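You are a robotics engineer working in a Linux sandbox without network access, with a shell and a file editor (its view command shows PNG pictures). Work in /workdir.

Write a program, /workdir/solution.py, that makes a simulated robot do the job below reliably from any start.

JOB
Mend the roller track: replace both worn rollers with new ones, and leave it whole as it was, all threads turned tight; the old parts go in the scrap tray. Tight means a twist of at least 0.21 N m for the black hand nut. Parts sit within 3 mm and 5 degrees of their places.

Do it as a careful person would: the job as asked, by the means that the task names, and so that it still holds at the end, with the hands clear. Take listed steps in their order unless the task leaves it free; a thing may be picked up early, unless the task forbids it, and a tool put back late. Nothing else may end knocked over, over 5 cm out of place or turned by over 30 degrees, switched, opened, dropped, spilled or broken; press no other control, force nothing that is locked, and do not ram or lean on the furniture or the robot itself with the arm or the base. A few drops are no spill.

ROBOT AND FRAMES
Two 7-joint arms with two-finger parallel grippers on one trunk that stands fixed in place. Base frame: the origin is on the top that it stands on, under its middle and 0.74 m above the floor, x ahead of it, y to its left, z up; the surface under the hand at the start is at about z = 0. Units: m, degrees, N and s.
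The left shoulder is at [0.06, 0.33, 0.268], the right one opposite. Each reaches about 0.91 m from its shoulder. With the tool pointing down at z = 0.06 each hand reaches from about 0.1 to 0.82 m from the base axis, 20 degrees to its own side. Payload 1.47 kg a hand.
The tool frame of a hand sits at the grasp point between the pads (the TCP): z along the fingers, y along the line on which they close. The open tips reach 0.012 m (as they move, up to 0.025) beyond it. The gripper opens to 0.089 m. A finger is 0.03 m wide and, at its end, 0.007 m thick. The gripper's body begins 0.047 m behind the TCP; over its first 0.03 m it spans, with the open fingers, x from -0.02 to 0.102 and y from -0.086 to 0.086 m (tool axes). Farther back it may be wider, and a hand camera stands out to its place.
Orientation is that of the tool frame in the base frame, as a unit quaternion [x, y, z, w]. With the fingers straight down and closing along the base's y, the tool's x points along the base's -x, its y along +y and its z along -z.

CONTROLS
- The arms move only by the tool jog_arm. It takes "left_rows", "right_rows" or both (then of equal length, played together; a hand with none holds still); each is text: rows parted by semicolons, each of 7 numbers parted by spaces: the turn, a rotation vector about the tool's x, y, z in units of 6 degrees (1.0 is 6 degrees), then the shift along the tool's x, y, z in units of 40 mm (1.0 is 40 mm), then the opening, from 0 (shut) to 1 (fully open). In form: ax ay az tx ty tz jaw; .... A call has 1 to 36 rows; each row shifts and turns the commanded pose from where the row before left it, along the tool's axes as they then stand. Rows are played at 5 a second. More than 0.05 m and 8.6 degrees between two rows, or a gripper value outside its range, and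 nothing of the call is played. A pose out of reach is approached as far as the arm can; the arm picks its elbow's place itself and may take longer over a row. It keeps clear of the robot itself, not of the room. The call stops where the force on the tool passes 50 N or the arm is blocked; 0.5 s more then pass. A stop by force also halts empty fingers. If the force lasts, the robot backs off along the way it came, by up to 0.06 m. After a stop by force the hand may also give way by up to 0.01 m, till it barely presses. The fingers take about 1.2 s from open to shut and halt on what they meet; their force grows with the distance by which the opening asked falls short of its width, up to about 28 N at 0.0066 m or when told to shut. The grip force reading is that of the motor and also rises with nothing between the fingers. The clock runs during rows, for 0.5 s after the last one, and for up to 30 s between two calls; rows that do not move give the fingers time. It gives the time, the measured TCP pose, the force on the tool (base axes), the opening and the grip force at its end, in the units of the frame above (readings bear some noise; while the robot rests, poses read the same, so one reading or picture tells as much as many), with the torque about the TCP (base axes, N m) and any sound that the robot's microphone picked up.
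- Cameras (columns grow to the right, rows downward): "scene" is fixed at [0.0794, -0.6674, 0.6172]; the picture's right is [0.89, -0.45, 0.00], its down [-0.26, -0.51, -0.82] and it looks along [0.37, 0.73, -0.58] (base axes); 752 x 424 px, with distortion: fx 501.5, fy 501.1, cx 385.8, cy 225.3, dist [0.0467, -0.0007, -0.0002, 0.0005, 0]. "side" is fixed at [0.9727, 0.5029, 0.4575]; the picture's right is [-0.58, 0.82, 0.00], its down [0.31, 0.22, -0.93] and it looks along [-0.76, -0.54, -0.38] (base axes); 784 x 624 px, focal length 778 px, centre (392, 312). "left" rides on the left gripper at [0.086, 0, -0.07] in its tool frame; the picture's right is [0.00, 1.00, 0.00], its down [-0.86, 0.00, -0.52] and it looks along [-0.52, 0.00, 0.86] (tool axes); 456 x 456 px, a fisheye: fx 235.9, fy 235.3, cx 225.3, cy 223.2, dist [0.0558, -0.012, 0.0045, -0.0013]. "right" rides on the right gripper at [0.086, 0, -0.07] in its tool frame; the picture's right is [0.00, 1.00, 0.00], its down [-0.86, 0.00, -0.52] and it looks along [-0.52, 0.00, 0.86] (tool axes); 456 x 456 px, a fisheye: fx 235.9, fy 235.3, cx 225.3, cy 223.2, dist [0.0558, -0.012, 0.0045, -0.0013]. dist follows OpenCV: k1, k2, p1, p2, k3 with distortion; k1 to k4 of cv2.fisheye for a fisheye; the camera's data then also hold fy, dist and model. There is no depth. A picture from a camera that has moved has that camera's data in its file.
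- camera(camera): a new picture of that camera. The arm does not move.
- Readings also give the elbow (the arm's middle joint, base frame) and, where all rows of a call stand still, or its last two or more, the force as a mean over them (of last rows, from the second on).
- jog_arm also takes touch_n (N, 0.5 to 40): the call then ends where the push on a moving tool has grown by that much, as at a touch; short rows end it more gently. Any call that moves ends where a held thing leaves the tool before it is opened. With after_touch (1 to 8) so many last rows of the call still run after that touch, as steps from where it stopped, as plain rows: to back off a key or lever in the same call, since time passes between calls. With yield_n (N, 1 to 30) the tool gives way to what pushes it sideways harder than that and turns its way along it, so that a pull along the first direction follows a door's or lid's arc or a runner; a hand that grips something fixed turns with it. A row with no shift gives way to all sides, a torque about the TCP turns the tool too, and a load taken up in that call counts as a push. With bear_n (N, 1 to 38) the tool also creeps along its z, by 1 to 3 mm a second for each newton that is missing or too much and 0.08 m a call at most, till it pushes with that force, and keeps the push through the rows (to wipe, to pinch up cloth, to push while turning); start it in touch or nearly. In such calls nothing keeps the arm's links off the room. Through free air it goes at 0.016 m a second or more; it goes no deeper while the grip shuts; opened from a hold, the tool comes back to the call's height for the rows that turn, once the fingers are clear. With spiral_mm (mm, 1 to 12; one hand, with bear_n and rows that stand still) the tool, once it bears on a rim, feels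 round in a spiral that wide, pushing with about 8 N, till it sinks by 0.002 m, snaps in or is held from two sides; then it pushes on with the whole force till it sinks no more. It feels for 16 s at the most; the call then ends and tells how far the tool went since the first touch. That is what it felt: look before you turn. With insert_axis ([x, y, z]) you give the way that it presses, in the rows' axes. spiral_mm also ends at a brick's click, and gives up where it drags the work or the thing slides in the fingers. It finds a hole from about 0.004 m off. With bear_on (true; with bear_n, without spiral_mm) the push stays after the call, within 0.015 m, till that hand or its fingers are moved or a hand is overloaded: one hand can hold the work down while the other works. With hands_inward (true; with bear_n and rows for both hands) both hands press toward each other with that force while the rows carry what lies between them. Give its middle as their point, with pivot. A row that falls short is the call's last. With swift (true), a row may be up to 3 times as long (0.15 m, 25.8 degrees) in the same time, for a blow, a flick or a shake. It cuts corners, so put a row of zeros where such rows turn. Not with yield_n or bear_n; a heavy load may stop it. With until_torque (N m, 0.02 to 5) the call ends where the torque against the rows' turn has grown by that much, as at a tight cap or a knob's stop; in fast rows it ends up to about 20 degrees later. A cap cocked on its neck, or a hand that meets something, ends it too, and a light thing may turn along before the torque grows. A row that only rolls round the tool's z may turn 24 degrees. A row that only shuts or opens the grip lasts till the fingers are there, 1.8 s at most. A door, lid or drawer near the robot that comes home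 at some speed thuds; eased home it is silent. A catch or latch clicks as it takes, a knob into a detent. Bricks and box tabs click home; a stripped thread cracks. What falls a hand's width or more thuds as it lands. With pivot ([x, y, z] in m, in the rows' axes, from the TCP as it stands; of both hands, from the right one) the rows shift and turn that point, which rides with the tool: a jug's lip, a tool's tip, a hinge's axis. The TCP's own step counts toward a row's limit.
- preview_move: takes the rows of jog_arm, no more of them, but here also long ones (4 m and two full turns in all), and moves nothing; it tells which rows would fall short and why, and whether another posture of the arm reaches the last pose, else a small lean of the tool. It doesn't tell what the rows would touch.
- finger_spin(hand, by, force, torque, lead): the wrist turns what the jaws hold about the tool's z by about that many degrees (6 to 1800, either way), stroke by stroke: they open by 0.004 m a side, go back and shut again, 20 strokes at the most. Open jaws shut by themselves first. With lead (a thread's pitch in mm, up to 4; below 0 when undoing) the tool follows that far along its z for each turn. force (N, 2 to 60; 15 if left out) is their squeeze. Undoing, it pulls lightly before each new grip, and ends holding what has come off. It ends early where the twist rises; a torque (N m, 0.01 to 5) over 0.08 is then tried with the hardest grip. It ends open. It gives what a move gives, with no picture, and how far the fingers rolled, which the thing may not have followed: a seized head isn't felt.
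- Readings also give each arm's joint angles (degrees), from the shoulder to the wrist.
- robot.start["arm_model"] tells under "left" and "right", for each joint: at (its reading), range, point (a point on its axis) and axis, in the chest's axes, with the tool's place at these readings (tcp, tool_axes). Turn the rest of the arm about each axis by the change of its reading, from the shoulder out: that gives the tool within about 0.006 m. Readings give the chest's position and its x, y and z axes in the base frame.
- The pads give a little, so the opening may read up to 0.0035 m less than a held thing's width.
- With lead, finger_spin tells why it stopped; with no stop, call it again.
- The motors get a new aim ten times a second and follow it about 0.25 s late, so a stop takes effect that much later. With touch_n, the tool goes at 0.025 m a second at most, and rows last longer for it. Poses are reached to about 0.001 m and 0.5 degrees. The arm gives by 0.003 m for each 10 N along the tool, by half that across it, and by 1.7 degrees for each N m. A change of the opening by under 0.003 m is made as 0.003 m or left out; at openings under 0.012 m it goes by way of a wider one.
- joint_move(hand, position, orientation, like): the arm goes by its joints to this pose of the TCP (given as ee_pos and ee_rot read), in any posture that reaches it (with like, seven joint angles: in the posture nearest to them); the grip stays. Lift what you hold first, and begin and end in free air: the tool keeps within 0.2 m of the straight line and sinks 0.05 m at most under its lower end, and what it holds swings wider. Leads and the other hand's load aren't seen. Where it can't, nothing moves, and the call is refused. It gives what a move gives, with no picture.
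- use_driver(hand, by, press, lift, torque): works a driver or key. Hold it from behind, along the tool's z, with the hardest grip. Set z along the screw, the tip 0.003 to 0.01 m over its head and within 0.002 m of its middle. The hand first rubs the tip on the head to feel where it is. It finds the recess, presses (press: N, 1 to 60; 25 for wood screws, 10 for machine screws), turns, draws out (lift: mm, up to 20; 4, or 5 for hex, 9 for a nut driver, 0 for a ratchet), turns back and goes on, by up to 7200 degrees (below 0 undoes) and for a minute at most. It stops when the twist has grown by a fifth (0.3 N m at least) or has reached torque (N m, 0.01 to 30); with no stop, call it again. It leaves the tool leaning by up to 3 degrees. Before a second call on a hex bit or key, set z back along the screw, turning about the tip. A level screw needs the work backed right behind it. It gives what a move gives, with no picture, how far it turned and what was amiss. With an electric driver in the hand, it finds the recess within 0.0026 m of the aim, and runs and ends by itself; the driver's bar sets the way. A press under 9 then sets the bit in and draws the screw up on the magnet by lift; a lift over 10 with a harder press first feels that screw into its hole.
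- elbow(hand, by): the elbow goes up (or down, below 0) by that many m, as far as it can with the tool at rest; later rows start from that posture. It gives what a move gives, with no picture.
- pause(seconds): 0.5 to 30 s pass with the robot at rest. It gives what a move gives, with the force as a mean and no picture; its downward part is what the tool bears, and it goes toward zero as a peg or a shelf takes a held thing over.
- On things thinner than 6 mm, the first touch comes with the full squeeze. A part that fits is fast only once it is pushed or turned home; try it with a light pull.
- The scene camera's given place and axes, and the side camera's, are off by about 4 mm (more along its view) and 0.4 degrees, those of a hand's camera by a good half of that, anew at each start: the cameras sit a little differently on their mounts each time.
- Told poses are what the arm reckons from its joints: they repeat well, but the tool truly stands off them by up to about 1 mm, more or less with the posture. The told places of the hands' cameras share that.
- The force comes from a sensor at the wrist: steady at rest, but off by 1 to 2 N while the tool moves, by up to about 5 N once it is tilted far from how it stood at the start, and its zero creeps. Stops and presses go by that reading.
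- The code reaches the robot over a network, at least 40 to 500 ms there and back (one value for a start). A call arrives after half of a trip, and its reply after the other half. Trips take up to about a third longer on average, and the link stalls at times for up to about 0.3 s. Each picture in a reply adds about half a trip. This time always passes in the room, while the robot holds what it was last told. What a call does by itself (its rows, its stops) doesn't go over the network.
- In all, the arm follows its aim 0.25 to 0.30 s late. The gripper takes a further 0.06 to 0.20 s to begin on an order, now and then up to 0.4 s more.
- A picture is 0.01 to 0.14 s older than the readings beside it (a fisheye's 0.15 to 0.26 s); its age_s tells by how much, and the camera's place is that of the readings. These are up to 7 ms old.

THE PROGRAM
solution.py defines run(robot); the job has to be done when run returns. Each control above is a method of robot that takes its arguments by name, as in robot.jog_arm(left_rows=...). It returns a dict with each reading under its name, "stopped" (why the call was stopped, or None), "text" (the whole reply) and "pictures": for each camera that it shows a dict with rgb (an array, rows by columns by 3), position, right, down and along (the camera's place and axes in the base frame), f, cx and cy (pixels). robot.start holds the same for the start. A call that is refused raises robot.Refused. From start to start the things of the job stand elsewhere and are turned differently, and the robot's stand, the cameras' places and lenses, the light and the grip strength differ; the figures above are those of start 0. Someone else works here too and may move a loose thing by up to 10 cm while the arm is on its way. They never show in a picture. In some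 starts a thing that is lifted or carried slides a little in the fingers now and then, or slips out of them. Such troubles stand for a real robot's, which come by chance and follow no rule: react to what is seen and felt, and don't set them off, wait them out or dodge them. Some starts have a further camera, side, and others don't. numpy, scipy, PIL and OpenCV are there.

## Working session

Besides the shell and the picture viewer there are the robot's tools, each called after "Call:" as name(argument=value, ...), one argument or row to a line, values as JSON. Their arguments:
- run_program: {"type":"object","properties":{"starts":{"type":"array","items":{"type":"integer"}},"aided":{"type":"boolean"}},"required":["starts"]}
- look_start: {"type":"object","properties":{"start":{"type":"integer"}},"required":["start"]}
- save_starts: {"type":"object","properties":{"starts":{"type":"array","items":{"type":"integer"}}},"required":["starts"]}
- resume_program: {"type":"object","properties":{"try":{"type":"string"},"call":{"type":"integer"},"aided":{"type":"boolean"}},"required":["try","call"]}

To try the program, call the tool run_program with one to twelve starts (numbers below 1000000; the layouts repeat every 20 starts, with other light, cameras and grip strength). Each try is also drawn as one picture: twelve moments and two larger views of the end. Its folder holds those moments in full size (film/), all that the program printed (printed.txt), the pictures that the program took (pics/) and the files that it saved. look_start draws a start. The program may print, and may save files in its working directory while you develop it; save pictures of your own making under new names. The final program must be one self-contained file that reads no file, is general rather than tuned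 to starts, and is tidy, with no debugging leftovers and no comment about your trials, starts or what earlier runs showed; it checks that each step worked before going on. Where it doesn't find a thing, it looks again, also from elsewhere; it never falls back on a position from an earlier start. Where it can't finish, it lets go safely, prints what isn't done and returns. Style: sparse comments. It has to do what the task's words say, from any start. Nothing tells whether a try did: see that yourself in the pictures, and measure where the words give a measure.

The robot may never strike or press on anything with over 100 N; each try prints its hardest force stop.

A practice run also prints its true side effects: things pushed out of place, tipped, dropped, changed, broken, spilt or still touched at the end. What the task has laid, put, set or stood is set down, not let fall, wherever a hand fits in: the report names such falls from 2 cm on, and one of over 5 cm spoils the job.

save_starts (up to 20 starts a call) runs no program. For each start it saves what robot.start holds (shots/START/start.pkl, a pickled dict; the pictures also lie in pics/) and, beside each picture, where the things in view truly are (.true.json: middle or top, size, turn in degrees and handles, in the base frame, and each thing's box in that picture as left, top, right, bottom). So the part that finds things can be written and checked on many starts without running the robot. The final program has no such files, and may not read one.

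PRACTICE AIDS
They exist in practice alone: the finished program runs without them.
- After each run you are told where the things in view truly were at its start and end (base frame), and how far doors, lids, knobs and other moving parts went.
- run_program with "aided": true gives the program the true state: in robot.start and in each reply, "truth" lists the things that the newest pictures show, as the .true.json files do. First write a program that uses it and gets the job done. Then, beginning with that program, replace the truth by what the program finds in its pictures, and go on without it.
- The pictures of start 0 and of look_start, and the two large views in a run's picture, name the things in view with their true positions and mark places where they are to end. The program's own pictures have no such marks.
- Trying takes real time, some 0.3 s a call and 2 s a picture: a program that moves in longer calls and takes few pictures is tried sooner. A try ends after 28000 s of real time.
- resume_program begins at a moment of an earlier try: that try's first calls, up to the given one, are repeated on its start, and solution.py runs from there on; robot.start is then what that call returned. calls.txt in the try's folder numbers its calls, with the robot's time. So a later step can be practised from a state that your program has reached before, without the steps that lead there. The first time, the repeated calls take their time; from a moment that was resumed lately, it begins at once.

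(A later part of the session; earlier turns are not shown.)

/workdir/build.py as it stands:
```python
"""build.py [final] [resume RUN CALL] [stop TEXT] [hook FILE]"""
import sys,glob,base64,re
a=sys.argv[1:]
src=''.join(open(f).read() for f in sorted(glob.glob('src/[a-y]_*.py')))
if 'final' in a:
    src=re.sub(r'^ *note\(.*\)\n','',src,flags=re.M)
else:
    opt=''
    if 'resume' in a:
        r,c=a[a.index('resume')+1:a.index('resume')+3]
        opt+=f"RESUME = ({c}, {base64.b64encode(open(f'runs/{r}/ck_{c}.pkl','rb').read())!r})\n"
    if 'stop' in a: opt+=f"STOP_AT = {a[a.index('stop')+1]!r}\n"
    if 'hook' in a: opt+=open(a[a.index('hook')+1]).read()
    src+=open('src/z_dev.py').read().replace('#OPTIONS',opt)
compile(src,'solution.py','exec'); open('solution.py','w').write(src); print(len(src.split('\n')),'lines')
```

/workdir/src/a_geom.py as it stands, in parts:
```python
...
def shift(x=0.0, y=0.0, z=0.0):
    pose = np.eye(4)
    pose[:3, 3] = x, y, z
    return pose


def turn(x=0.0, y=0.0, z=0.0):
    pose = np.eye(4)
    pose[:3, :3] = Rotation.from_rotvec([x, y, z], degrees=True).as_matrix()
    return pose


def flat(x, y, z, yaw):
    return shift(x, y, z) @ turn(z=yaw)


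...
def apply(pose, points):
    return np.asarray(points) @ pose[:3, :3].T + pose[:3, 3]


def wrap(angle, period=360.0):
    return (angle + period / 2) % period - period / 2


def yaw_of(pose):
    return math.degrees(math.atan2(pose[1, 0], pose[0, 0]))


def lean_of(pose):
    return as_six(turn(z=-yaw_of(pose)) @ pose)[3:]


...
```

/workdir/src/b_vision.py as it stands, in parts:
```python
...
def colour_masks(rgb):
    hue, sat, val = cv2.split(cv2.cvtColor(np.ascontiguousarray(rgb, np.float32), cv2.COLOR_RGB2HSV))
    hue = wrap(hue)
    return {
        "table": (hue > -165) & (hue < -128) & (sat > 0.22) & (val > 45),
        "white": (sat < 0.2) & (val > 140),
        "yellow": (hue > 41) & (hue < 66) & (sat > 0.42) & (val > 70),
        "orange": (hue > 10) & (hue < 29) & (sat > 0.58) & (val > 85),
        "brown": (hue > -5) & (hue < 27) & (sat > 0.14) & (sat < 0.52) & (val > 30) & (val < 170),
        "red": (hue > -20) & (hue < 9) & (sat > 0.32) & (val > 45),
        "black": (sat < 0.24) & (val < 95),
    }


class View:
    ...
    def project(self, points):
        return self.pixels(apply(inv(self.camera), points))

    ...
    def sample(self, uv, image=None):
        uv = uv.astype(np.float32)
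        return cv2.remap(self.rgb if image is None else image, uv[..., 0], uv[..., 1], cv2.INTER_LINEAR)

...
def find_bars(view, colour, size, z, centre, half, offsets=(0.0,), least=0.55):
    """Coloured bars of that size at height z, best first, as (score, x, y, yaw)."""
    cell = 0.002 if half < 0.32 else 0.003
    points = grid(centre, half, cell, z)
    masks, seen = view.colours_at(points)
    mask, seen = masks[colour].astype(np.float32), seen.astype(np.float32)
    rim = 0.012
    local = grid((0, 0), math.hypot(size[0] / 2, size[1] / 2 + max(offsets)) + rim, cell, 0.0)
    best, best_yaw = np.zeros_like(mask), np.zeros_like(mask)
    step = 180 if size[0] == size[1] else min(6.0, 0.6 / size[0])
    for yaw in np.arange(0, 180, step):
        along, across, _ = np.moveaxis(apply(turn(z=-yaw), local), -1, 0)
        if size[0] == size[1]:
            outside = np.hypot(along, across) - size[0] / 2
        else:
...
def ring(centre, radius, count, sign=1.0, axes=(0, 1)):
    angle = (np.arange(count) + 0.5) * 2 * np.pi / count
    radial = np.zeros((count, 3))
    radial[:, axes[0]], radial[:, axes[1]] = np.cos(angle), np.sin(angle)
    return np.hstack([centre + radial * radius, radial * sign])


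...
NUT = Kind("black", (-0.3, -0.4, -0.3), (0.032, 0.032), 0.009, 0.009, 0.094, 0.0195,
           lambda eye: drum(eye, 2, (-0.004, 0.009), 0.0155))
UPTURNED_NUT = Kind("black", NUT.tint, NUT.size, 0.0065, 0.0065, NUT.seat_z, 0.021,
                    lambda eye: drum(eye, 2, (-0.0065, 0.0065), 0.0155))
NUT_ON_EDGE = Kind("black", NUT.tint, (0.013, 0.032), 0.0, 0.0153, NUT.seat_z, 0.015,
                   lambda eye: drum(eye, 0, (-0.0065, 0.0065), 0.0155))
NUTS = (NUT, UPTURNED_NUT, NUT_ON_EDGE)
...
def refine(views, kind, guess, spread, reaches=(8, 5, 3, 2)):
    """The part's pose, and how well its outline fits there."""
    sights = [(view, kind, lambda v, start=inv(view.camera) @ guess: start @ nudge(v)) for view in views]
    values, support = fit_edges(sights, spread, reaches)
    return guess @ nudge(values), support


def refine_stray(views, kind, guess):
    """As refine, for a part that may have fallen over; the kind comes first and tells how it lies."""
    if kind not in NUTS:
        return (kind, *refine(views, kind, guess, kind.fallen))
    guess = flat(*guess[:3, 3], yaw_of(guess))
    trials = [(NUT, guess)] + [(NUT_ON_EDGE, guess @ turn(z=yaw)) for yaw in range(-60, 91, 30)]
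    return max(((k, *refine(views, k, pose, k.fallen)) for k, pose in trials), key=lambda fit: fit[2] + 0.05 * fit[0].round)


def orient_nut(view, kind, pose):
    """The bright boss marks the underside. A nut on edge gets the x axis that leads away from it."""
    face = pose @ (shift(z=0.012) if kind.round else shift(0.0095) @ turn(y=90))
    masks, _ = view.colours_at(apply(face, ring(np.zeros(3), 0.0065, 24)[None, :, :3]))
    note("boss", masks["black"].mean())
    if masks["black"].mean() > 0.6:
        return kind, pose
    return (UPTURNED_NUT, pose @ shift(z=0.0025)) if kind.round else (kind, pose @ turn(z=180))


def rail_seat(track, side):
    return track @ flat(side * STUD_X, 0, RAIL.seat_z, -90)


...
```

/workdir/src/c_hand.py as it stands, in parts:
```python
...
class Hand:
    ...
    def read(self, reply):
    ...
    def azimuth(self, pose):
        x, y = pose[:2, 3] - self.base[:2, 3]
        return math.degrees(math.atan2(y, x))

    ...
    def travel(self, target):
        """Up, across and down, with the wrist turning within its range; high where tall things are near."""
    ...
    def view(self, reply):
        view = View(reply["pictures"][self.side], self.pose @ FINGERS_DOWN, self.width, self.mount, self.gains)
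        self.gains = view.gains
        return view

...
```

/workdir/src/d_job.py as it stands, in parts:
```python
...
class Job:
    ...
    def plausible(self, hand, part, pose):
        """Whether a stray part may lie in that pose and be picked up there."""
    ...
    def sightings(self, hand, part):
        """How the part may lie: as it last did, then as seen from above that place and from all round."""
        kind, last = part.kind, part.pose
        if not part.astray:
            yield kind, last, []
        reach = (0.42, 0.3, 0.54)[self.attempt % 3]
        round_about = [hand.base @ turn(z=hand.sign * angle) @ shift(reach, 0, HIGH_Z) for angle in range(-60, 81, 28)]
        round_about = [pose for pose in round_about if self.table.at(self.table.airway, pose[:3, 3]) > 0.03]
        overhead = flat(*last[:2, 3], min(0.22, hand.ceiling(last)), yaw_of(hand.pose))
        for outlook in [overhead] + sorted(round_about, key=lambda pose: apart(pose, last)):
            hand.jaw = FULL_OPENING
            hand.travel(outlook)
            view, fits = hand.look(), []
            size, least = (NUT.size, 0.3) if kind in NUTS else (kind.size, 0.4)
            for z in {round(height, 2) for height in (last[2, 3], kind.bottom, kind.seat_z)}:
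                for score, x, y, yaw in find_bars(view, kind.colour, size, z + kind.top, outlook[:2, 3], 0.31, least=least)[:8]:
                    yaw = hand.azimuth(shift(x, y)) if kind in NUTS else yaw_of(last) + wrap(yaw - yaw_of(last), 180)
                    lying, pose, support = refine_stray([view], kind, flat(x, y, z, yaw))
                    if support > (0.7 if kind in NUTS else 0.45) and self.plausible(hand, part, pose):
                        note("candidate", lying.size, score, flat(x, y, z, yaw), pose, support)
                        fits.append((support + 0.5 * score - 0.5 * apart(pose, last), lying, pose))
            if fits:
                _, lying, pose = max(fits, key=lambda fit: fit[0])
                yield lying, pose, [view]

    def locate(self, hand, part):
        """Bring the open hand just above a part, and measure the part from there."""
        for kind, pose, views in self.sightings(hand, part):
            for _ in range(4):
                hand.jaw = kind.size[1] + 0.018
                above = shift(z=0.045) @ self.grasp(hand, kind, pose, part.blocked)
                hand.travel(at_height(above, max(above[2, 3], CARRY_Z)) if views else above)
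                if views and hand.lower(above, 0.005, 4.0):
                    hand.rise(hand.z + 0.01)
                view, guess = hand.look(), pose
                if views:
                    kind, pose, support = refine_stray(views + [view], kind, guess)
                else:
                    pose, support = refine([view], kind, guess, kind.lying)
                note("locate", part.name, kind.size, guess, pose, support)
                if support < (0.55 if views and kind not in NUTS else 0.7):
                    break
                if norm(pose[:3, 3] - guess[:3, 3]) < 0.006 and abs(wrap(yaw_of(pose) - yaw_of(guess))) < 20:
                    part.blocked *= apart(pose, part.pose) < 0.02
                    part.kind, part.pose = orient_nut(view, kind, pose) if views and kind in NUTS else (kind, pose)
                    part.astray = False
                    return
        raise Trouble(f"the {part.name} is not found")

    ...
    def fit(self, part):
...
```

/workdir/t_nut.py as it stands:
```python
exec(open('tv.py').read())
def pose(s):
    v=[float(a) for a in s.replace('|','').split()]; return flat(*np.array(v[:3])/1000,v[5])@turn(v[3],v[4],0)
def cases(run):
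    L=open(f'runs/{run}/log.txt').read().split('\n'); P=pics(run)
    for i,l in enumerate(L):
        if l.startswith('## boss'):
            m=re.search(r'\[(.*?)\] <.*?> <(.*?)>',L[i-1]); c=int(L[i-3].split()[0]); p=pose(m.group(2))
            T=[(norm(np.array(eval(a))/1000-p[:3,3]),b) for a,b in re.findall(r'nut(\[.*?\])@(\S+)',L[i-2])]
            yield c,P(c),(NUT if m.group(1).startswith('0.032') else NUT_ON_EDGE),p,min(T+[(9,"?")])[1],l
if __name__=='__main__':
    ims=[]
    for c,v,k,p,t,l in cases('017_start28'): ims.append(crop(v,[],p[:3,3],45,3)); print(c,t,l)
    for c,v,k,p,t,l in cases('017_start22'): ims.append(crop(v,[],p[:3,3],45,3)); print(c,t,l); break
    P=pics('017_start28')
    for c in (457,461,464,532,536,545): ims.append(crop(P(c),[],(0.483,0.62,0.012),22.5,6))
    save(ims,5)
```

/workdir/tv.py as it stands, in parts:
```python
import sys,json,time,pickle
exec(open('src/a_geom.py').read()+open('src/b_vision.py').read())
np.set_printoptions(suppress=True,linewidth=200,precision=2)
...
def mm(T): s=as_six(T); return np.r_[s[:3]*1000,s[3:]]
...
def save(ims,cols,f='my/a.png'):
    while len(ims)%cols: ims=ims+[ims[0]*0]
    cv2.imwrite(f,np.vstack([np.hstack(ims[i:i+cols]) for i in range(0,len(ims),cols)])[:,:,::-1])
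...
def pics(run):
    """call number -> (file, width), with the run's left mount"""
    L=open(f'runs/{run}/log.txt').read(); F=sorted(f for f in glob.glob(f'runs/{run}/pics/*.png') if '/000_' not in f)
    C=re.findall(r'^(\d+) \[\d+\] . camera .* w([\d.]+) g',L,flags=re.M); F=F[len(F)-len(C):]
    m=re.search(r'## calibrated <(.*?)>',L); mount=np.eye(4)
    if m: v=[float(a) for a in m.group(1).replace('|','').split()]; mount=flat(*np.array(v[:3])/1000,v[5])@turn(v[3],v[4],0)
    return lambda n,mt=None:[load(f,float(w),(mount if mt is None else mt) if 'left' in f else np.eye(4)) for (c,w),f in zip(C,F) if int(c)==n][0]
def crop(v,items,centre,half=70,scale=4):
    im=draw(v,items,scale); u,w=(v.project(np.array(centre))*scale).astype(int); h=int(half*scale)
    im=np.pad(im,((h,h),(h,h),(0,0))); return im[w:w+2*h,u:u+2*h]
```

```bash
cd /workdir && python3 - <<'E'
import re
s=open('src/b_vision.py').read()
old=s[s.index('def orient_nut'):s.index('def rail_seat')]
new='''def orient_nut(view, kind, pose):
    """The bright boss marks the underside. A nut on edge gets the x axis that leads away from it."""
    face = pose @ (shift(z=0.009) if kind.round else shift(0.0065) @ turn(y=90))
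    boss, knob = (np.median(view.sample(view.project(apply(face, ring((0, 0, z), radius, 24)[None, :, :3]))).max(-1))
                  for z, radius in ((0.003, 0.0065), (0.0, 0.012)))
    note("boss", boss, knob)
    if boss < 1.4 * knob + 5:
        return kind, pose
    return (UPTURNED_NUT, pose @ shift(z=0.0025)) if kind.round else (kind, pose @ turn(z=180))


'''
s=s.replace(old,new)
s=s.replace('"black": (sat < 0.24) & (val < 95),','"black": (sat < 0.24) & (val < 95) | (val < 45),')
open('src/b_vision.py','w').write(s)
E
cat > t_nut2.py <<'E'
exec(open('t_nut.py').read().split("if __name__")[0])
def note(*a): global last; last=a
ims=[]
for run in sorted(f.split('/')[1] for f in glob.glob('runs/01[67]_*/log.txt')):
  try:
    for c,v,k,p,t,l in cases(run):
        k2,p2=orient_nut(v,k,p)
        print(len(ims),run,c,k.round,t,np.round(last[1:]),'BOSS' if p2 is not p else 'plain'); ims.append(crop(v,[],p[:3,3],45,2))
  except Exception as e: print(run,'ERR',e)
save(ims,7)
E
python3 t_nut2.py
```

```text
0 016_start12 51 False -58/90 [87. 21.] BOSS
1 016_start12 140 False -64/90 [15. 17.] plain
2 016_start12 193 False -64/90 [14. 19.] plain
3 016_start12 252 False -64/90 [14. 20.] plain
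4 016_start12 298 False -64/90 [15. 20.] plain
5 016_start12 317 False -64/90 [16. 23.] plain
6 016_start22 51 False 7/90 [103.  33.] BOSS
7 016_start22 137 False -107/123 [40. 33.] plain
8 016_start22 209 True -112/123 [50. 44.] plain
9 016_start24 85 False 8/90 [5. 6.] plain
10 016_start24 143 False 8/90 [6. 7.] plain
11 016_start24 230 False 8/90 [3. 4.] plain
12 016_start24 255 False 8/90 [3. 4.] plain
13 016_start24 286 False 8/90 [4. 5.] plain
14 016_start24 334 False 8/90 [4. 4.] plain
15 016_start28 64 True -139/180 [182.  38.] BOSS
16 016_start30 53 False -151/90 [18. 21.] plain
17 017_start12 60 True -66/0 [36. 37.] plain
18 017_start12 96 True -172/0 [59. 58.] plain
19 017_start22 51 False 92/90 [22. 23.] plain
20 017_start24 50 True 29/0 [38. 39.] plain
21 017_start24 85 True -27/0 [35. 38.] plain
22 017_start26 51 True -87/0 [43. 44.] plain
23 017_start26 98 False -59/90 [26. 29.] plain
24 017_start26 413 True 176/0 [43. 44.] plain
25 017_start28 51 False -122/90 [86. 20.] BOSS
26 017_start28 93 True -152/180 [198.  40.] BOSS
27 017_start28 400 True 103/0 [39. 40.] plain
28 017_start28 503 False 90/90 [20. 22.] plain
29 017_start28 555 True ? [88. 40.] BOSS
30 017_start28 585 True -67/180 [155.  51.] BOSS
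31 017_start28 616 False -10/90 [32. 34.] plain
32 017_start28 645 True -76/0 [37. 38.] plain
```

View /workdir/my/a.png

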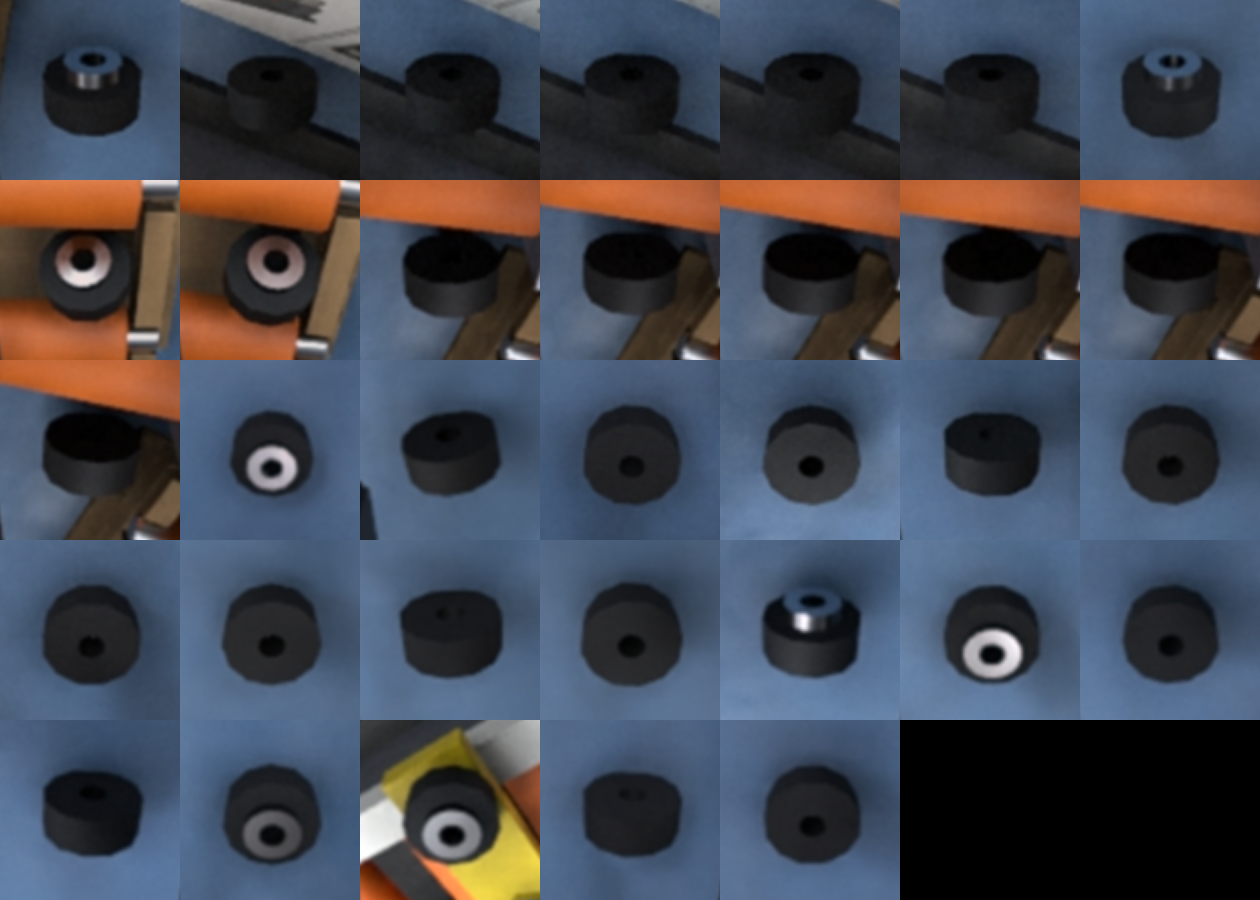

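```bash
cd /workdir && sed -n '/^445 /,/^560 /p' runs/017_start28/log.txt | grep -v 'rows=[0-9]* <' | cut -c1-230 | head -90
```

```text
(no output)
```

```bash
cd /workdir && grep -n '^4[45][0-9] ' runs/017_start28/log.txt | head -3; awk '/^44[0-9] /{p=1} /^56[0-9] /{p=0} p' runs/017_start28/log.txt | grep -v 'rows=[0-9]* <' | sed -E 's/TRUE.* (nut\[[^ ]* [^ ]* [^ ]*).*/TRUE \1/' | cut -c1-200 | head -100
```

```text
557:440 [1221] l jog_ar ft_rows=7,touch_n=3.0 <482.8 620.1 36.9 | 0.2 -3.7 -0.1> F[-0.3, -1.2, 0.4] M[0.21, -0.03, 0.0] w0.0296 g28 q[ 25 121 -50]  
558:441 [1223] l jog_ar ft_rows=10,touch_n=3.0 <483.8 620.4 27.3 | 0.2 -3.7 -0.1> F[-0.2, -1.1, 1.1] M[0.19, -0.01, 0.0] w0.0296 g28 q[ 27 121 -51] stopped in row 8 (left hand): TOUCH; the commanded pose now lies on the row's line, as far along as the tool got 
560:442 [1224] l jog_ar ft_rows=1 <483.8 620.5 27.3 | 0.2 -3.7 -0.1> F[-0.2, -1.1, 0.5] M[0.19, -0.05, 0.0] w0.0417 g0 q[ 27 121 -51]  
440 [1221] l jog_ar ft_rows=7,touch_n=3.0 <482.8 620.1 36.9 | 0.2 -3.7 -0.1> F[-0.3, -1.2, 0.4] M[0.21, -0.03, 0.0] w0.0296 g28 q[ 25 121 -50]  
441 [1223] l jog_ar ft_rows=10,touch_n=3.0 <483.8 620.4 27.3 | 0.2 -3.7 -0.1> F[-0.2, -1.1, 1.1] M[0.19, -0.01, 0.0] w0.0296 g28 q[ 27 121 -51] stopped in row 8 (left hand): TOUCH; the commanded pose 
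## down far nut <0.4 0.3 0.6 | 0.2 0.0 -0.1>
446 [1227] l camera  <484.9 620.0 72.7 | -0.2 0.0 0.1> F[-0.4, -0.8, 0.6] M[0.14, -0.06, -0.01] w0.05 g0 q[ 23 117 -45]  
   TRUE 
## locate far nut [0.032 0.032] <485.0 620.0 6.5 | 0.0 0.0 0.0> <485.5 620.6 6.5 | 0.0 0.0 0.0> 1.000
448 [1231] l jog_ar ft_rows=8,touch_n=4.0 <493.5 620.0 29.4 | -0.0 27.0 0.3> F[-0.6, -1.2, -0.3] M[0.16, -0.05, -0.08] w0.05 g0 q[ 46  88 -34]  
452 [1239] l jog_ar ft_rows=11,touch_n=3.0 <464.7 620.6 26.9 | -0.1 -53.0 0.2> F[0.7, -2.2, 2.7] M[0.25, 0.38, 0.27] w0.0296 g28 q[  22  136 -156] stopped in row 9 (left hand): TOUCH; the commanded po
457 [1245] l camera  <485.3 620.9 220.1 | -0.1 -0.0 -0.1> F[-0.2, -1.0, 0.4] M[0.19, -0.04, -0.02] w0.0884 g0 q[  9 107 -34]  
   TRUE nut[482, 621, 15]@90/90
461 [1256] l camera  <443.7 501.1 339.4 | -0.0 -0.1 24.2> F[-0.3, -0.8, 0.4] M[0.15, -0.06, -0.02] w0.0884 g0 q[-12 111  -1]  
   TRUE nut[482, 621, 15]@90/90
464 [1265] l camera  <318.1 661.0 339.4 | -0.1 0.1 52.0> F[0.0, -1.0, 0.3] M[0.16, -0.02, -0.02] w0.0884 g0 q[-12 111   2]  
   TRUE nut[482, 621, 15]@90/90
467 [1277] l camera  <479.6 300.9 338.8 | 0.2 -0.1 -3.7> F[-0.4, -0.8, 0.5] M[0.15, -0.07, -0.03] w0.0884 g0 q[-12 111  -3]  
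   TRUE nut[482, 621, 15]@90/90
## candidate [0.032 0.032] 0.975 <327.0 -3.3 20.0 | 0.0 0.0 -51.3> <334.6 4.4 35.3 | -1.5 -0.5 -51.3> 1.000
## candidate [0.032 0.032] 0.758 <321.0 -5.3 10.0 | 0.0 0.0 -52.1> <330.2 -1.0 28.2 | -1.7 -0.4 -52.1> 0.976
470 [1291] l jog_ar ft_rows=12,touch_n=4.0 <334.5 4.8 105.1 | -0.2 0.2 -51.3> F[-0.4, -1.2, 0.3] M[0.18, -0.07, -0.02] w0.0503 g0 q[  4 136   1] stopped in row 12 (left hand): TOUCH; the commanded pos
473 [1293] l camera  <334.3 4.1 115.0 | -0.2 0.2 -51.3> F[-0.5, -0.9, 0.3] M[0.16, -0.07, 0.0] w0.0503 g0 q[  2 136   0]  
   TRUE nut[482, 621, 15]@90/90
## locate far nut [0.032 0.032] <334.6 4.4 35.3 | -1.5 -0.5 -51.3> <336.3 7.3 38.9 | -2.0 1.1 -51.3> 0.536
477 [1303] l camera  <133.2 743.5 341.2 | -0.2 -0.4 79.8> F[-0.3, -0.9, 0.4] M[0.17, -0.06, -0.01] w0.0887 g0 q[-14 111   6]  
   TRUE nut[482, 621, 15]@90/90
480 [1314] l camera  <417.1 107.4 341.3 | -0.2 -0.3 -32.0> F[-0.6, -0.9, 0.5] M[0.15, -0.1, -0.03] w0.0887 g0 q[-13 110  -6]  
   TRUE nut[482, 621, 15]@90/90
483 [1323] l camera  <270.4 -33.1 339.9 | -0.1 0.4 -59.8> F[-0.1, -0.9, 0.3] M[0.16, -0.04, -0.03] w0.0887 g0 q[-15 110  -9]  
   TRUE nut[482, 621, 15]@90/90
## candidate [0.032 0.032] 0.811 <384.0 86.3 20.0 | 0.0 0.0 -37.0> <379.1 74.2 45.3 | -0.3 0.3 -37.0> 0.833
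486 [1336] l jog_ar ft_rows=10,touch_n=4.0 <379.8 74.3 125.6 | -0.1 -0.0 -36.9> F[-0.7, -0.5, 1.7] M[0.13, -0.02, -0.04] w0.05 g0 q[ -3 138   0] stopped in row 9 (left hand): TOUCH; the commanded pose
489 [1338] l camera  <379.3 74.3 135.1 | 0.1 0.0 -36.9> F[0.0, -0.8, 0.4] M[0.14, -0.01, -0.02] w0.05 g0 q[ -5 138  -1]  
   TRUE nut[482, 621, 15]@90/90
## locate far nut [0.032 0.032] <379.1 74.2 45.3 | -0.3 0.3 -37.0> <378.3 71.8 49.2 | -0.0 -0.2 -37.0> 0.417
## TROUBLE tighten the far nut the far nut is not found
## STEP tighten the far nut at call 490 cpu 85.464
491 [1340] l elbow by=0.3 <379.4 74.6 155.3 | 0.1 0.0 -36.9> F[-0.3, -1.1, 0.2] M[0.19, -0.05, -0.03] w0.05 g0 q[ -7 136  -2]  
494 [1345] l camera  <485.4 620.6 218.6 | 0.0 0.0 -36.8> F[-0.2, -1.2, 0.5] M[0.21, -0.04, -0.03] w0.0887 g0 q[  9 108 -73]  
   TRUE nut[482, 621, 15]@90/90
498 [1356] l camera  <334.0 453.2 341.3 | 0.0 0.0 23.7> F[-0.2, -1.0, 0.4] M[0.18, -0.04, -0.01] w0.0887 g0 q[-35 129  -2]  
   TRUE nut[482, 621, 15]@90/90
## candidate [0.013 0.032] 0.345 <474.1 620.0 20.0 | 0.0 0.0 35.0> <480.5 619.7 18.9 | -0.1 6.3 2.9> 0.786
## candidate [0.013 0.032] 0.376 <478.1 622.0 10.0 | 0.0 0.0 34.9> <482.2 622.3 10.8 | -0.1 5.1 3.3> 0.857
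501 [1370] l jog_ar ft_rows=17,touch_n=4.0 <482.3 622.3 70.3 | -0.1 0.0 3.6> F[-0.1, -1.0, 0.3] M[0.18, -0.01, -0.02] w0.05 g0 q[ 21 118 -34]  
503 [1371] l camera  <482.3 622.3 70.6 | -0.1 0.0 3.6> F[-0.4, -1.1, 0.4] M[0.2, -0.07, -0.02] w0.05 g0 q[ 21 118 -34]  
   TRUE nut[482, 621, 15]@90/90
## locate far nut [0.013 0.032] <482.2 622.3 10.8 | -0.1 5.1 3.3> <482.5 620.9 13.2 | -0.0 0.5 -0.7> 0.917
## boss 0.000
507 [1382] l jog_ar ft_rows=7,touch_n=4.0 <482.4 620.7 28.2 | 0.1 0.2 179.3> F[-0.4, -0.6, 0.5] M[0.12, -0.08, -0.01] w0.05 g0 q[ 27 118 134]  
514 [1394] l camera  <484.8 620.0 73.9 | 0.1 0.2 -0.1> F[-0.4, -1.0, -0.1] M[0.18, -0.07, -0.02] w0.0292 g28 q[ 21 117 -36]  
   TRUE nut[486, 620, 61]@-90/90
## in hand far nut <-0.3 0.0 -14.1 | 0.0 0.0 0.0> <-2.2 -0.1 -13.2 | 0.0 -2.8 -0.0> 0.800
515 [1397] l jog_ar ft_rows=8,touch_n=3.0 <487.6 620.6 37.6 | 0.2 2.7 -0.1> F[-0.3, -0.9, -0.1] M[0.16, -0.07, -0.03] w0.0292 g28 q[ 26 115 -35]  
516 [1399] l jog_ar ft_rows=9,touch_n=3.0 <488.5 620.3 27.4 | 0.2 2.7 -0.1> F[-0.5, -0.8, 0.4] M[0.14, -0.06, -0.02] w0.0292 g28 q[ 28 115 -35] stopped in row 7 (left hand): TOUCH; the commanded pose 
## down far nut <0.7 0.2 -0.9 | 0.2 -0.0 -0.1>
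521 [1403] l camera  <484.7 620.3 75.0 | -0.2 0.1 0.3> F[-0.2, -0.9, 0.1] M[0.16, -0.04, -0.02] w0.0496 g0 q[ 21 117 -36]  
   TRUE nut[489, 620, 15]@-90/90
## locate far nut [0.013 0.032] <485.0 620.0 15.3 | 0.0 0.0 0.0> <485.6 620.4 15.2 | -0.1 0.0 -1.7> 0.786
523 [1407] l jog_ar ft_rows=8,touch_n=4.0 <493.7 620.5 37.8 | -0.1 27.2 -1.6> F[-0.7, -0.5, -0.5] M[0.1, -0.07, -0.05] w0.0496 g0 q[ 43  88 -27]  
527 [1414] l jog_ar ft_rows=11,touch_n=3.0 <464.0 620.9 27.0 | -0.2 -53.2 -1.5> F[0.5, -2.2, 3.0] M[0.24, 0.35, 0.26] w0.0296 g28 q[  29  134 -163] stopped in row 9 (left hand): TOUCH; the commanded p
532 [1422] l camera  <485.8 620.4 219.8 | -0.1 0.3 -1.8> F[-0.3, -0.7, 0.3] M[0.13, -0.06, 0.0] w0.0884 g0 q[ 11 107 -32]  
   TRUE 
536 [1430] l camera  <334.0 452.0 339.7 | -0.2 -0.1 24.0> F[-0.5, -0.5, 0.0] M[0.11, -0.09, -0.02] w0.0884 g0 q[-41 129 -20]  
   TRUE 
## candidate [0.032 0.032] 0.533 <480.1 616.0 20.0 | 0.0 0.0 34.3> <481.3 615.7 14.3 | 0.2 0.1 34.3> 1.000
539 [1442] l jog_ar ft_rows=16,touch_n=4.0 <482.1 616.2 78.5 | 0.1 -0.0 34.2> F[-0.2, -0.5, 0.3] M[0.11, -0.05, -0.01] w0.0496 g0 q[ 23 118  13]  
541 [1443] l camera  <482.1 616.6 78.9 | 0.1 -0.1 34.2> F[-0.1, -0.6, 0.2] M[0.12, -0.03, -0.01] w0.0496 g0 q[ 23 118  13]  
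   TRUE 
## locate far nut [0.013 0.032] <481.3 615.7 14.3 | 0.2 0.1 34.3> <482.6 618.2 8.6 | 0.4 22.8 36.4> 0.655
545 [1450] l camera  <245.6 566.7 339.5 | 0.3 0.0 52.0> F[-0.2, -0.8, 0.3] M[0.15, -0.06, 0.01] w0.0884 g0 q[-37 129 -13]  
   TRUE 
## candidate [0.032 0.032] 0.726 <476.7 618.4 20.0 | 0.0 0.0 34.7> <478.3 619.6 14.7 | -0.2 0.4 34.7> 1.000
## candidate [0.032 0.032] 0.513 <442.7 618.4 90.0 | 0.0 0.0 37.0> <459.7 621.0 55.1 | -0.9 0.2 37.0> 0.976
548 [1462] l jog_ar ft_rows=16,touch_n=4.0 <478.8 620.6 79.4 | -0.0 -0.1 34.8> F[-0.3, -0.8, 0.3] M[0.14, -0.06, -0.01] w0.0496 g0 q[ 23 118  13]  
550 [1463] l camera  <478.7 620.5 79.3 | -0.0 -0.1 34.8> F[-0.4, -0.8, 0.3] M[0.13, -0.08, 0.0] w0.0496 g0 q[ 23 118  13]  
   TRUE 
## locate far nut [0.013 0.032] <478.3 619.6 14.7 | -0.2 0.4 34.7> <483.3 619.8 6.8 | -0.7 -34.0 97.1> 0.893
553 [1472] l jog_ar ft_rows=18,touch_n=4.0 <483.4 619.8 67.2 | 0.0 0.0 97.0> F[-0.3, -0.5, 0.6] M[0.11, -0.07, -0.01] w0.0496 g0 q[ 24 118  74]  
555 [1473] l camera  <483.0 619.8 66.8 | -0.1 -0.1 97.0> F[-0.3, -0.8, 0.3] M[0.14, -0.06, -0.02] w0.0496 g0 q[ 24 118  74]  
   TRUE 
## locate far nut [0.032 0.032] <483.3 619.8 6.8 | -0.7 -34.0 97.1> <483.7 619.1 3.6 | 0.4 0.9 97.1> 1.000
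## boss 0.625
557 [1476] l jog_ar ft_rows=8,touch_n=4.0 <483.4 619.2 22.8 | -0.1 -0.1 97.0> F[-0.3, -0.8, 0.7] M[0.17, -0.05, -0.01] w0.0496 g0 q[ 30 118  78]  
```

```bash
cd /workdir && cat > t_nut3.py <<'E'
exec(open('t_nut.py').read().split("if __name__")[0])
def note(*a): pass
P=pics('017_start28')
for c in (457,461,464,467,477,494,498,532,536,545):
    v=P(c); o=v.tool
    print('call',c)
    for z in (0.01,0.02,0.09):
        for score,x,y,yaw in find_bars(v,'black',NUT.size,z+0.009,o[:2,3],0.31,least=0.2)[:8]:
            if norm(np.array([x,y])-(0.483,0.62))<0.03:
                yaw=math.degrees(math.atan2(y-0.33,x-0.06))
                k,p,s=refine_stray([v],NUT,flat(x,y,z,yaw)); print('  ',z,round(score,2),k.size,mm(p),round(s,2))
E
python3 t_nut3.py
```

```text
call 457
   0.01 0.59 (0.013, 0.032) [482.61 620.77  11.57  -0.04   1.1    1.4 ] 0.98
   0.02 0.58 (0.013, 0.032) [483.99 620.82  15.71  -0.03   0.84   0.86] 0.98
call 461
call 464
   0.01 0.45 (0.013, 0.032) [482.64 620.59  11.77  -0.35   8.08   1.35] 0.95
   0.02 0.43 (0.013, 0.032) [480.86 622.74  18.7   -0.35   7.29   1.2 ] 0.93
call 467
call 477
call 494
   0.01 0.58 (0.013, 0.032) [483.17 621.31  12.65  -0.04   1.01   0.7 ] 0.95
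   0.02 0.56 (0.013, 0.032) [483.97 620.71  16.    -0.04   1.18   0.84] 0.98
call 498
   0.01 0.46 (0.013, 0.032) [482.02 622.16  12.02  -0.23   5.67   2.9 ] 0.83
   0.02 0.44 (0.013, 0.032) [480.34 619.66  19.76  -0.25   6.77   2.84] 0.83
call 532
call 536
   0.01 0.56 (0.032, 0.032) [482.41 617.72   9.07  -0.07   0.22  34.25] 1.0
   0.02 0.54 (0.032, 0.032) [481.25 615.7   15.25   0.16   0.21  33.88] 1.0
call 545
   0.01 0.8 (0.032, 0.032) [480.96 619.79   9.16  -0.25   0.39  34.85] 1.0
   0.02 0.79 (0.032, 0.032) [477.96 620.04  15.73  -0.24   0.32  35.11] 1.0
```

```bash
cd /workdir && cat > t_nut4.py <<'E'
exec(open('t_nut.py').read().split("if __name__")[0])
P=pics('017_start28'); ims=[]
for c in (457,461,532,536,545):
    v=P(c); ims.append(crop(v,[],(0.483,0.62,0.012),30,4))
for c in (457,461,532,536,545):
    v=P(c); m=colour_masks(v.rgb); v.rgb=(m['black'][...,None]*np.array([255,0,0])+m['table'][...,None]*np.array([0,0,255])).astype(np.float32); ims.append(crop(v,[],(0.483,0.62,0.012),30,4))
save(ims,5)
E
python3 t_nut4.py
```

```text
(no output)
```

View /workdir/my/a.png

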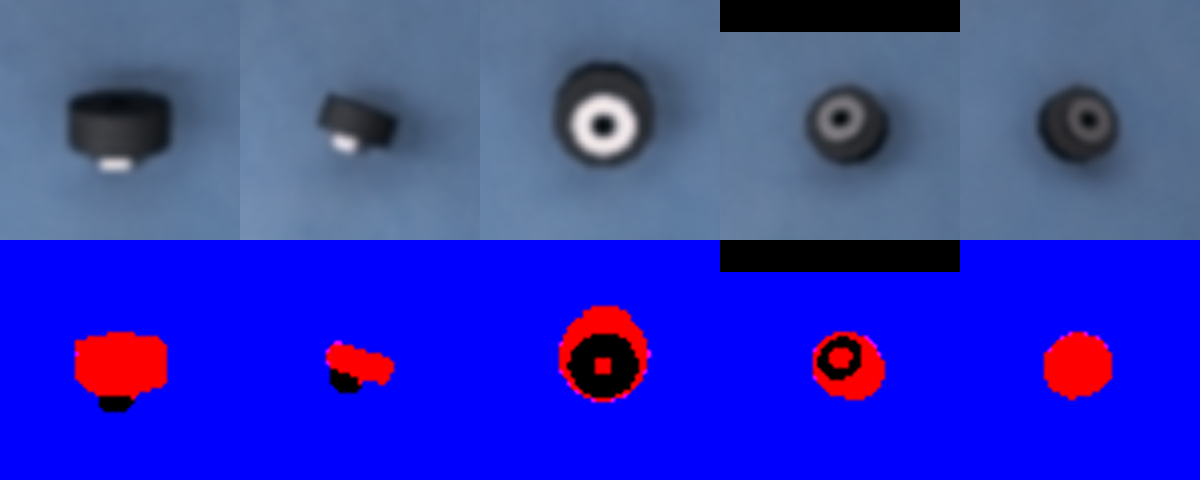

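```bash
cd /workdir && python3 - <<'E'
s=open('src/b_vision.py').read()
s=s.replace('''    mask, seen = masks[colour].astype(np.float32), seen.astype(np.float32)
''','''    mask = ndimage.binary_closing(masks[colour], iterations=3) if size[0] == size[1] else masks[colour]
    mask, seen = mask.astype(np.float32), seen.astype(np.float32)
''')
old=s[s.index('    guess = flat(*guess[:3, 3], yaw_of(guess))\n    trials'):s.index('def orient_nut')]
new='''    guess = flat(*guess[:3, 3], yaw_of(guess))
    trials = [(NUT, guess)] + [(NUT_ON_EDGE, guess @ turn(z=yaw)) for yaw in range(-60, 91, 30)]
    fits = [(k, *refine(views, k, pose, k.fallen, (14, 8, 5, 3, 2))) for k, pose in trials]
    return max(fits, key=lambda fit: fit[2] + 0.05 * fit[0].round - 0.01 * norm(lean_of(fit[1])))


'''
s=s.replace(old,new)
open('src/b_vision.py','w').write(s)
s=open('src/d_job.py').read()
s=s.replace('''        kind, last = part.kind, part.pose
        if not part.astray:
            yield kind, last, []
''','''        kind, last = NUT if part.kind in NUTS else part.kind, part.pose
        if not part.astray:
            yield part.kind, last, []
''')
s=s.replace('''            size, least = (NUT.size, 0.3) if kind in NUTS else (kind.size, 0.4)
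            for z in {round(height, 2) for height in (last[2, 3], kind.bottom, kind.seat_z)}:
                for score, x, y, yaw in find_bars(view, kind.colour, size, z + kind.top, outlook[:2, 3], 0.31, least=least)[:8]:
                    yaw = hand.azimuth(shift(x, y)) if kind in NUTS else yaw_of(last) + wrap(yaw - yaw_of(last), 180)
                    lying, pose, support = refine_stray([view], kind, flat(x, y, z, yaw))
                    if support > (0.7 if kind in NUTS else 0.45) and self.plausible(hand, part, pose):
''','''            least_score, least_support = (0.3, 0.7) if kind is NUT else (0.4, 0.45)
            for z in {round(height, 2) for height in (last[2, 3], kind.bottom, kind.seat_z)}:
                bars = find_bars(view, kind.colour, kind.size, z + kind.top, outlook[:2, 3], 0.31, least=least_score)
                for score, x, y, yaw in bars[:8]:
                    yaw = hand.azimuth(shift(x, y)) if kind is NUT else yaw_of(last) + wrap(yaw - yaw_of(last), 180)
                    lying, pose, support = refine_stray([view], kind, flat(x, y, z, yaw))
                    if support > least_support and self.plausible(hand, part, pose):
''')
s=s.replace('''        hand.jaw = kind.size[1] + 0.018
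        hand.travel(shift(z=0.035) @ grasp)''','''        hand.jaw = kind.size[1] + (0.009 if part.blocked else 0.018)
        hand.travel(shift(z=0.035) @ grasp)''')
open('src/d_job.py','w').write(s)
E
cat >> t_nut3.py <<'E'
for a,b,g in ((536,541,flat(.4813,.6157,.0143,34.3)),(545,550,flat(.4783,.6196,.0147,34.7)),(498,503,flat(.4822,.6223,.0108,3.3))):
    k,p,s=refine_stray([P(a),P(b)],NUT,g); print(a,b,k.size,mm(p),s)
E
python3 t_nut3.py; grep -n "blocked" src/d_job.py
```

```text
call 457
   0.01 0.59 (0.013, 0.032) [483.45 620.77  13.41  -0.04   0.94   1.39] 0.95
   0.02 0.58 (0.013, 0.032) [484.42 620.84  16.74  -0.03   0.91   0.86] 0.98
call 461
call 464
   0.01 0.46 (0.013, 0.032) [483.21 620.52  10.64  -0.33   7.58   1.13] 0.93
   0.02 0.43 (0.013, 0.032) [480.92 622.6   18.28  -0.36   7.52   1.23] 0.9
call 467
call 477
call 494
   0.01 0.58 (0.013, 0.032) [483.18 621.28  12.76  -0.04   1.15   0.75] 0.95
   0.02 0.56 (0.013, 0.032) [484.14 620.64  16.41  -0.04   1.16   0.63] 0.98
call 498
   0.01 0.46 (0.013, 0.032) [482.13 622.41  11.6   -0.23   5.74   2.93] 0.83
   0.02 0.44 (0.013, 0.032) [480.66 620.03  19.05  -0.24   6.43   2.65] 0.9
call 532
   0.01 0.79 (0.032, 0.032) [484.68 619.52   6.9   -0.55   0.36  34.04] 1.0
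   0.02 0.71 (0.032, 0.032) [485.65 619.53  10.14  -0.2    0.72  33.92] 1.0
call 536
   0.01 0.8 (0.032, 0.032) [482.42 617.71   9.08  -0.04   0.23  34.25] 1.0
   0.02 0.76 (0.032, 0.032) [481.26 615.69  15.26   0.14   0.15  33.88] 1.0
call 545
   0.01 0.8 (0.032, 0.032) [480.98 619.81   9.14  -0.28   0.38  34.85] 1.0
   0.02 0.79 (0.032, 0.032) [477.94 620.04  15.78  -0.26   0.33  35.11] 1.0
536 541 (0.032, 0.032) [483.68 619.29   3.53   0.23  -0.1   34.3 ] 1.0
545 550 (0.032, 0.032) [483.62 619.35   3.69  -0.45   0.89  34.7 ] 1.0
498 503 (0.013, 0.032) [482.92 620.91  13.67  -0.     0.07  -1.08] 0.8809523809523809
10:        self.blocked = 0
230:                above = shift(z=0.045) @ self.grasp(hand, kind, pose, part.blocked)
243:                    part.blocked *= apart(pose, part.pose) < 0.02
251:    def grasp(self, hand, kind, pose, blocked):
252:        """Where to grip: at the middle, or further along where that is blocked or out of reach."""
257:        wanted = slack * (0, 1, -1)[blocked % 3]
264:        hand.jaw = kind.size[1] + (0.009 if part.blocked else 0.018)
268:                part.blocked += 1
294:        self.close_on(hand, part, self.grasp(hand, part.kind, part.pose, part.blocked))
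297:        hand.load, part.blocked = part, 0
454:        if apart(nut.pose, thread) < 0.003 and nut.pose[2, 3] < thread[2, 3] + 0.003 and not nut.blocked:
461:        nut.pose, nut.astray, nut.blocked = nut.seat, True, 1
```

```bash
cd /workdir && sed -i '$ d' hook_carry.py && cat >> hook_carry.py <<'E'
def LIMIT(name, part): return 0 if part.kind in NUTS else int(random.Random(name + str(part.seat[0, 3])).random() < 0.25)
E
python3 build.py hook hook_carry.py
```

```text
1243 lines
```

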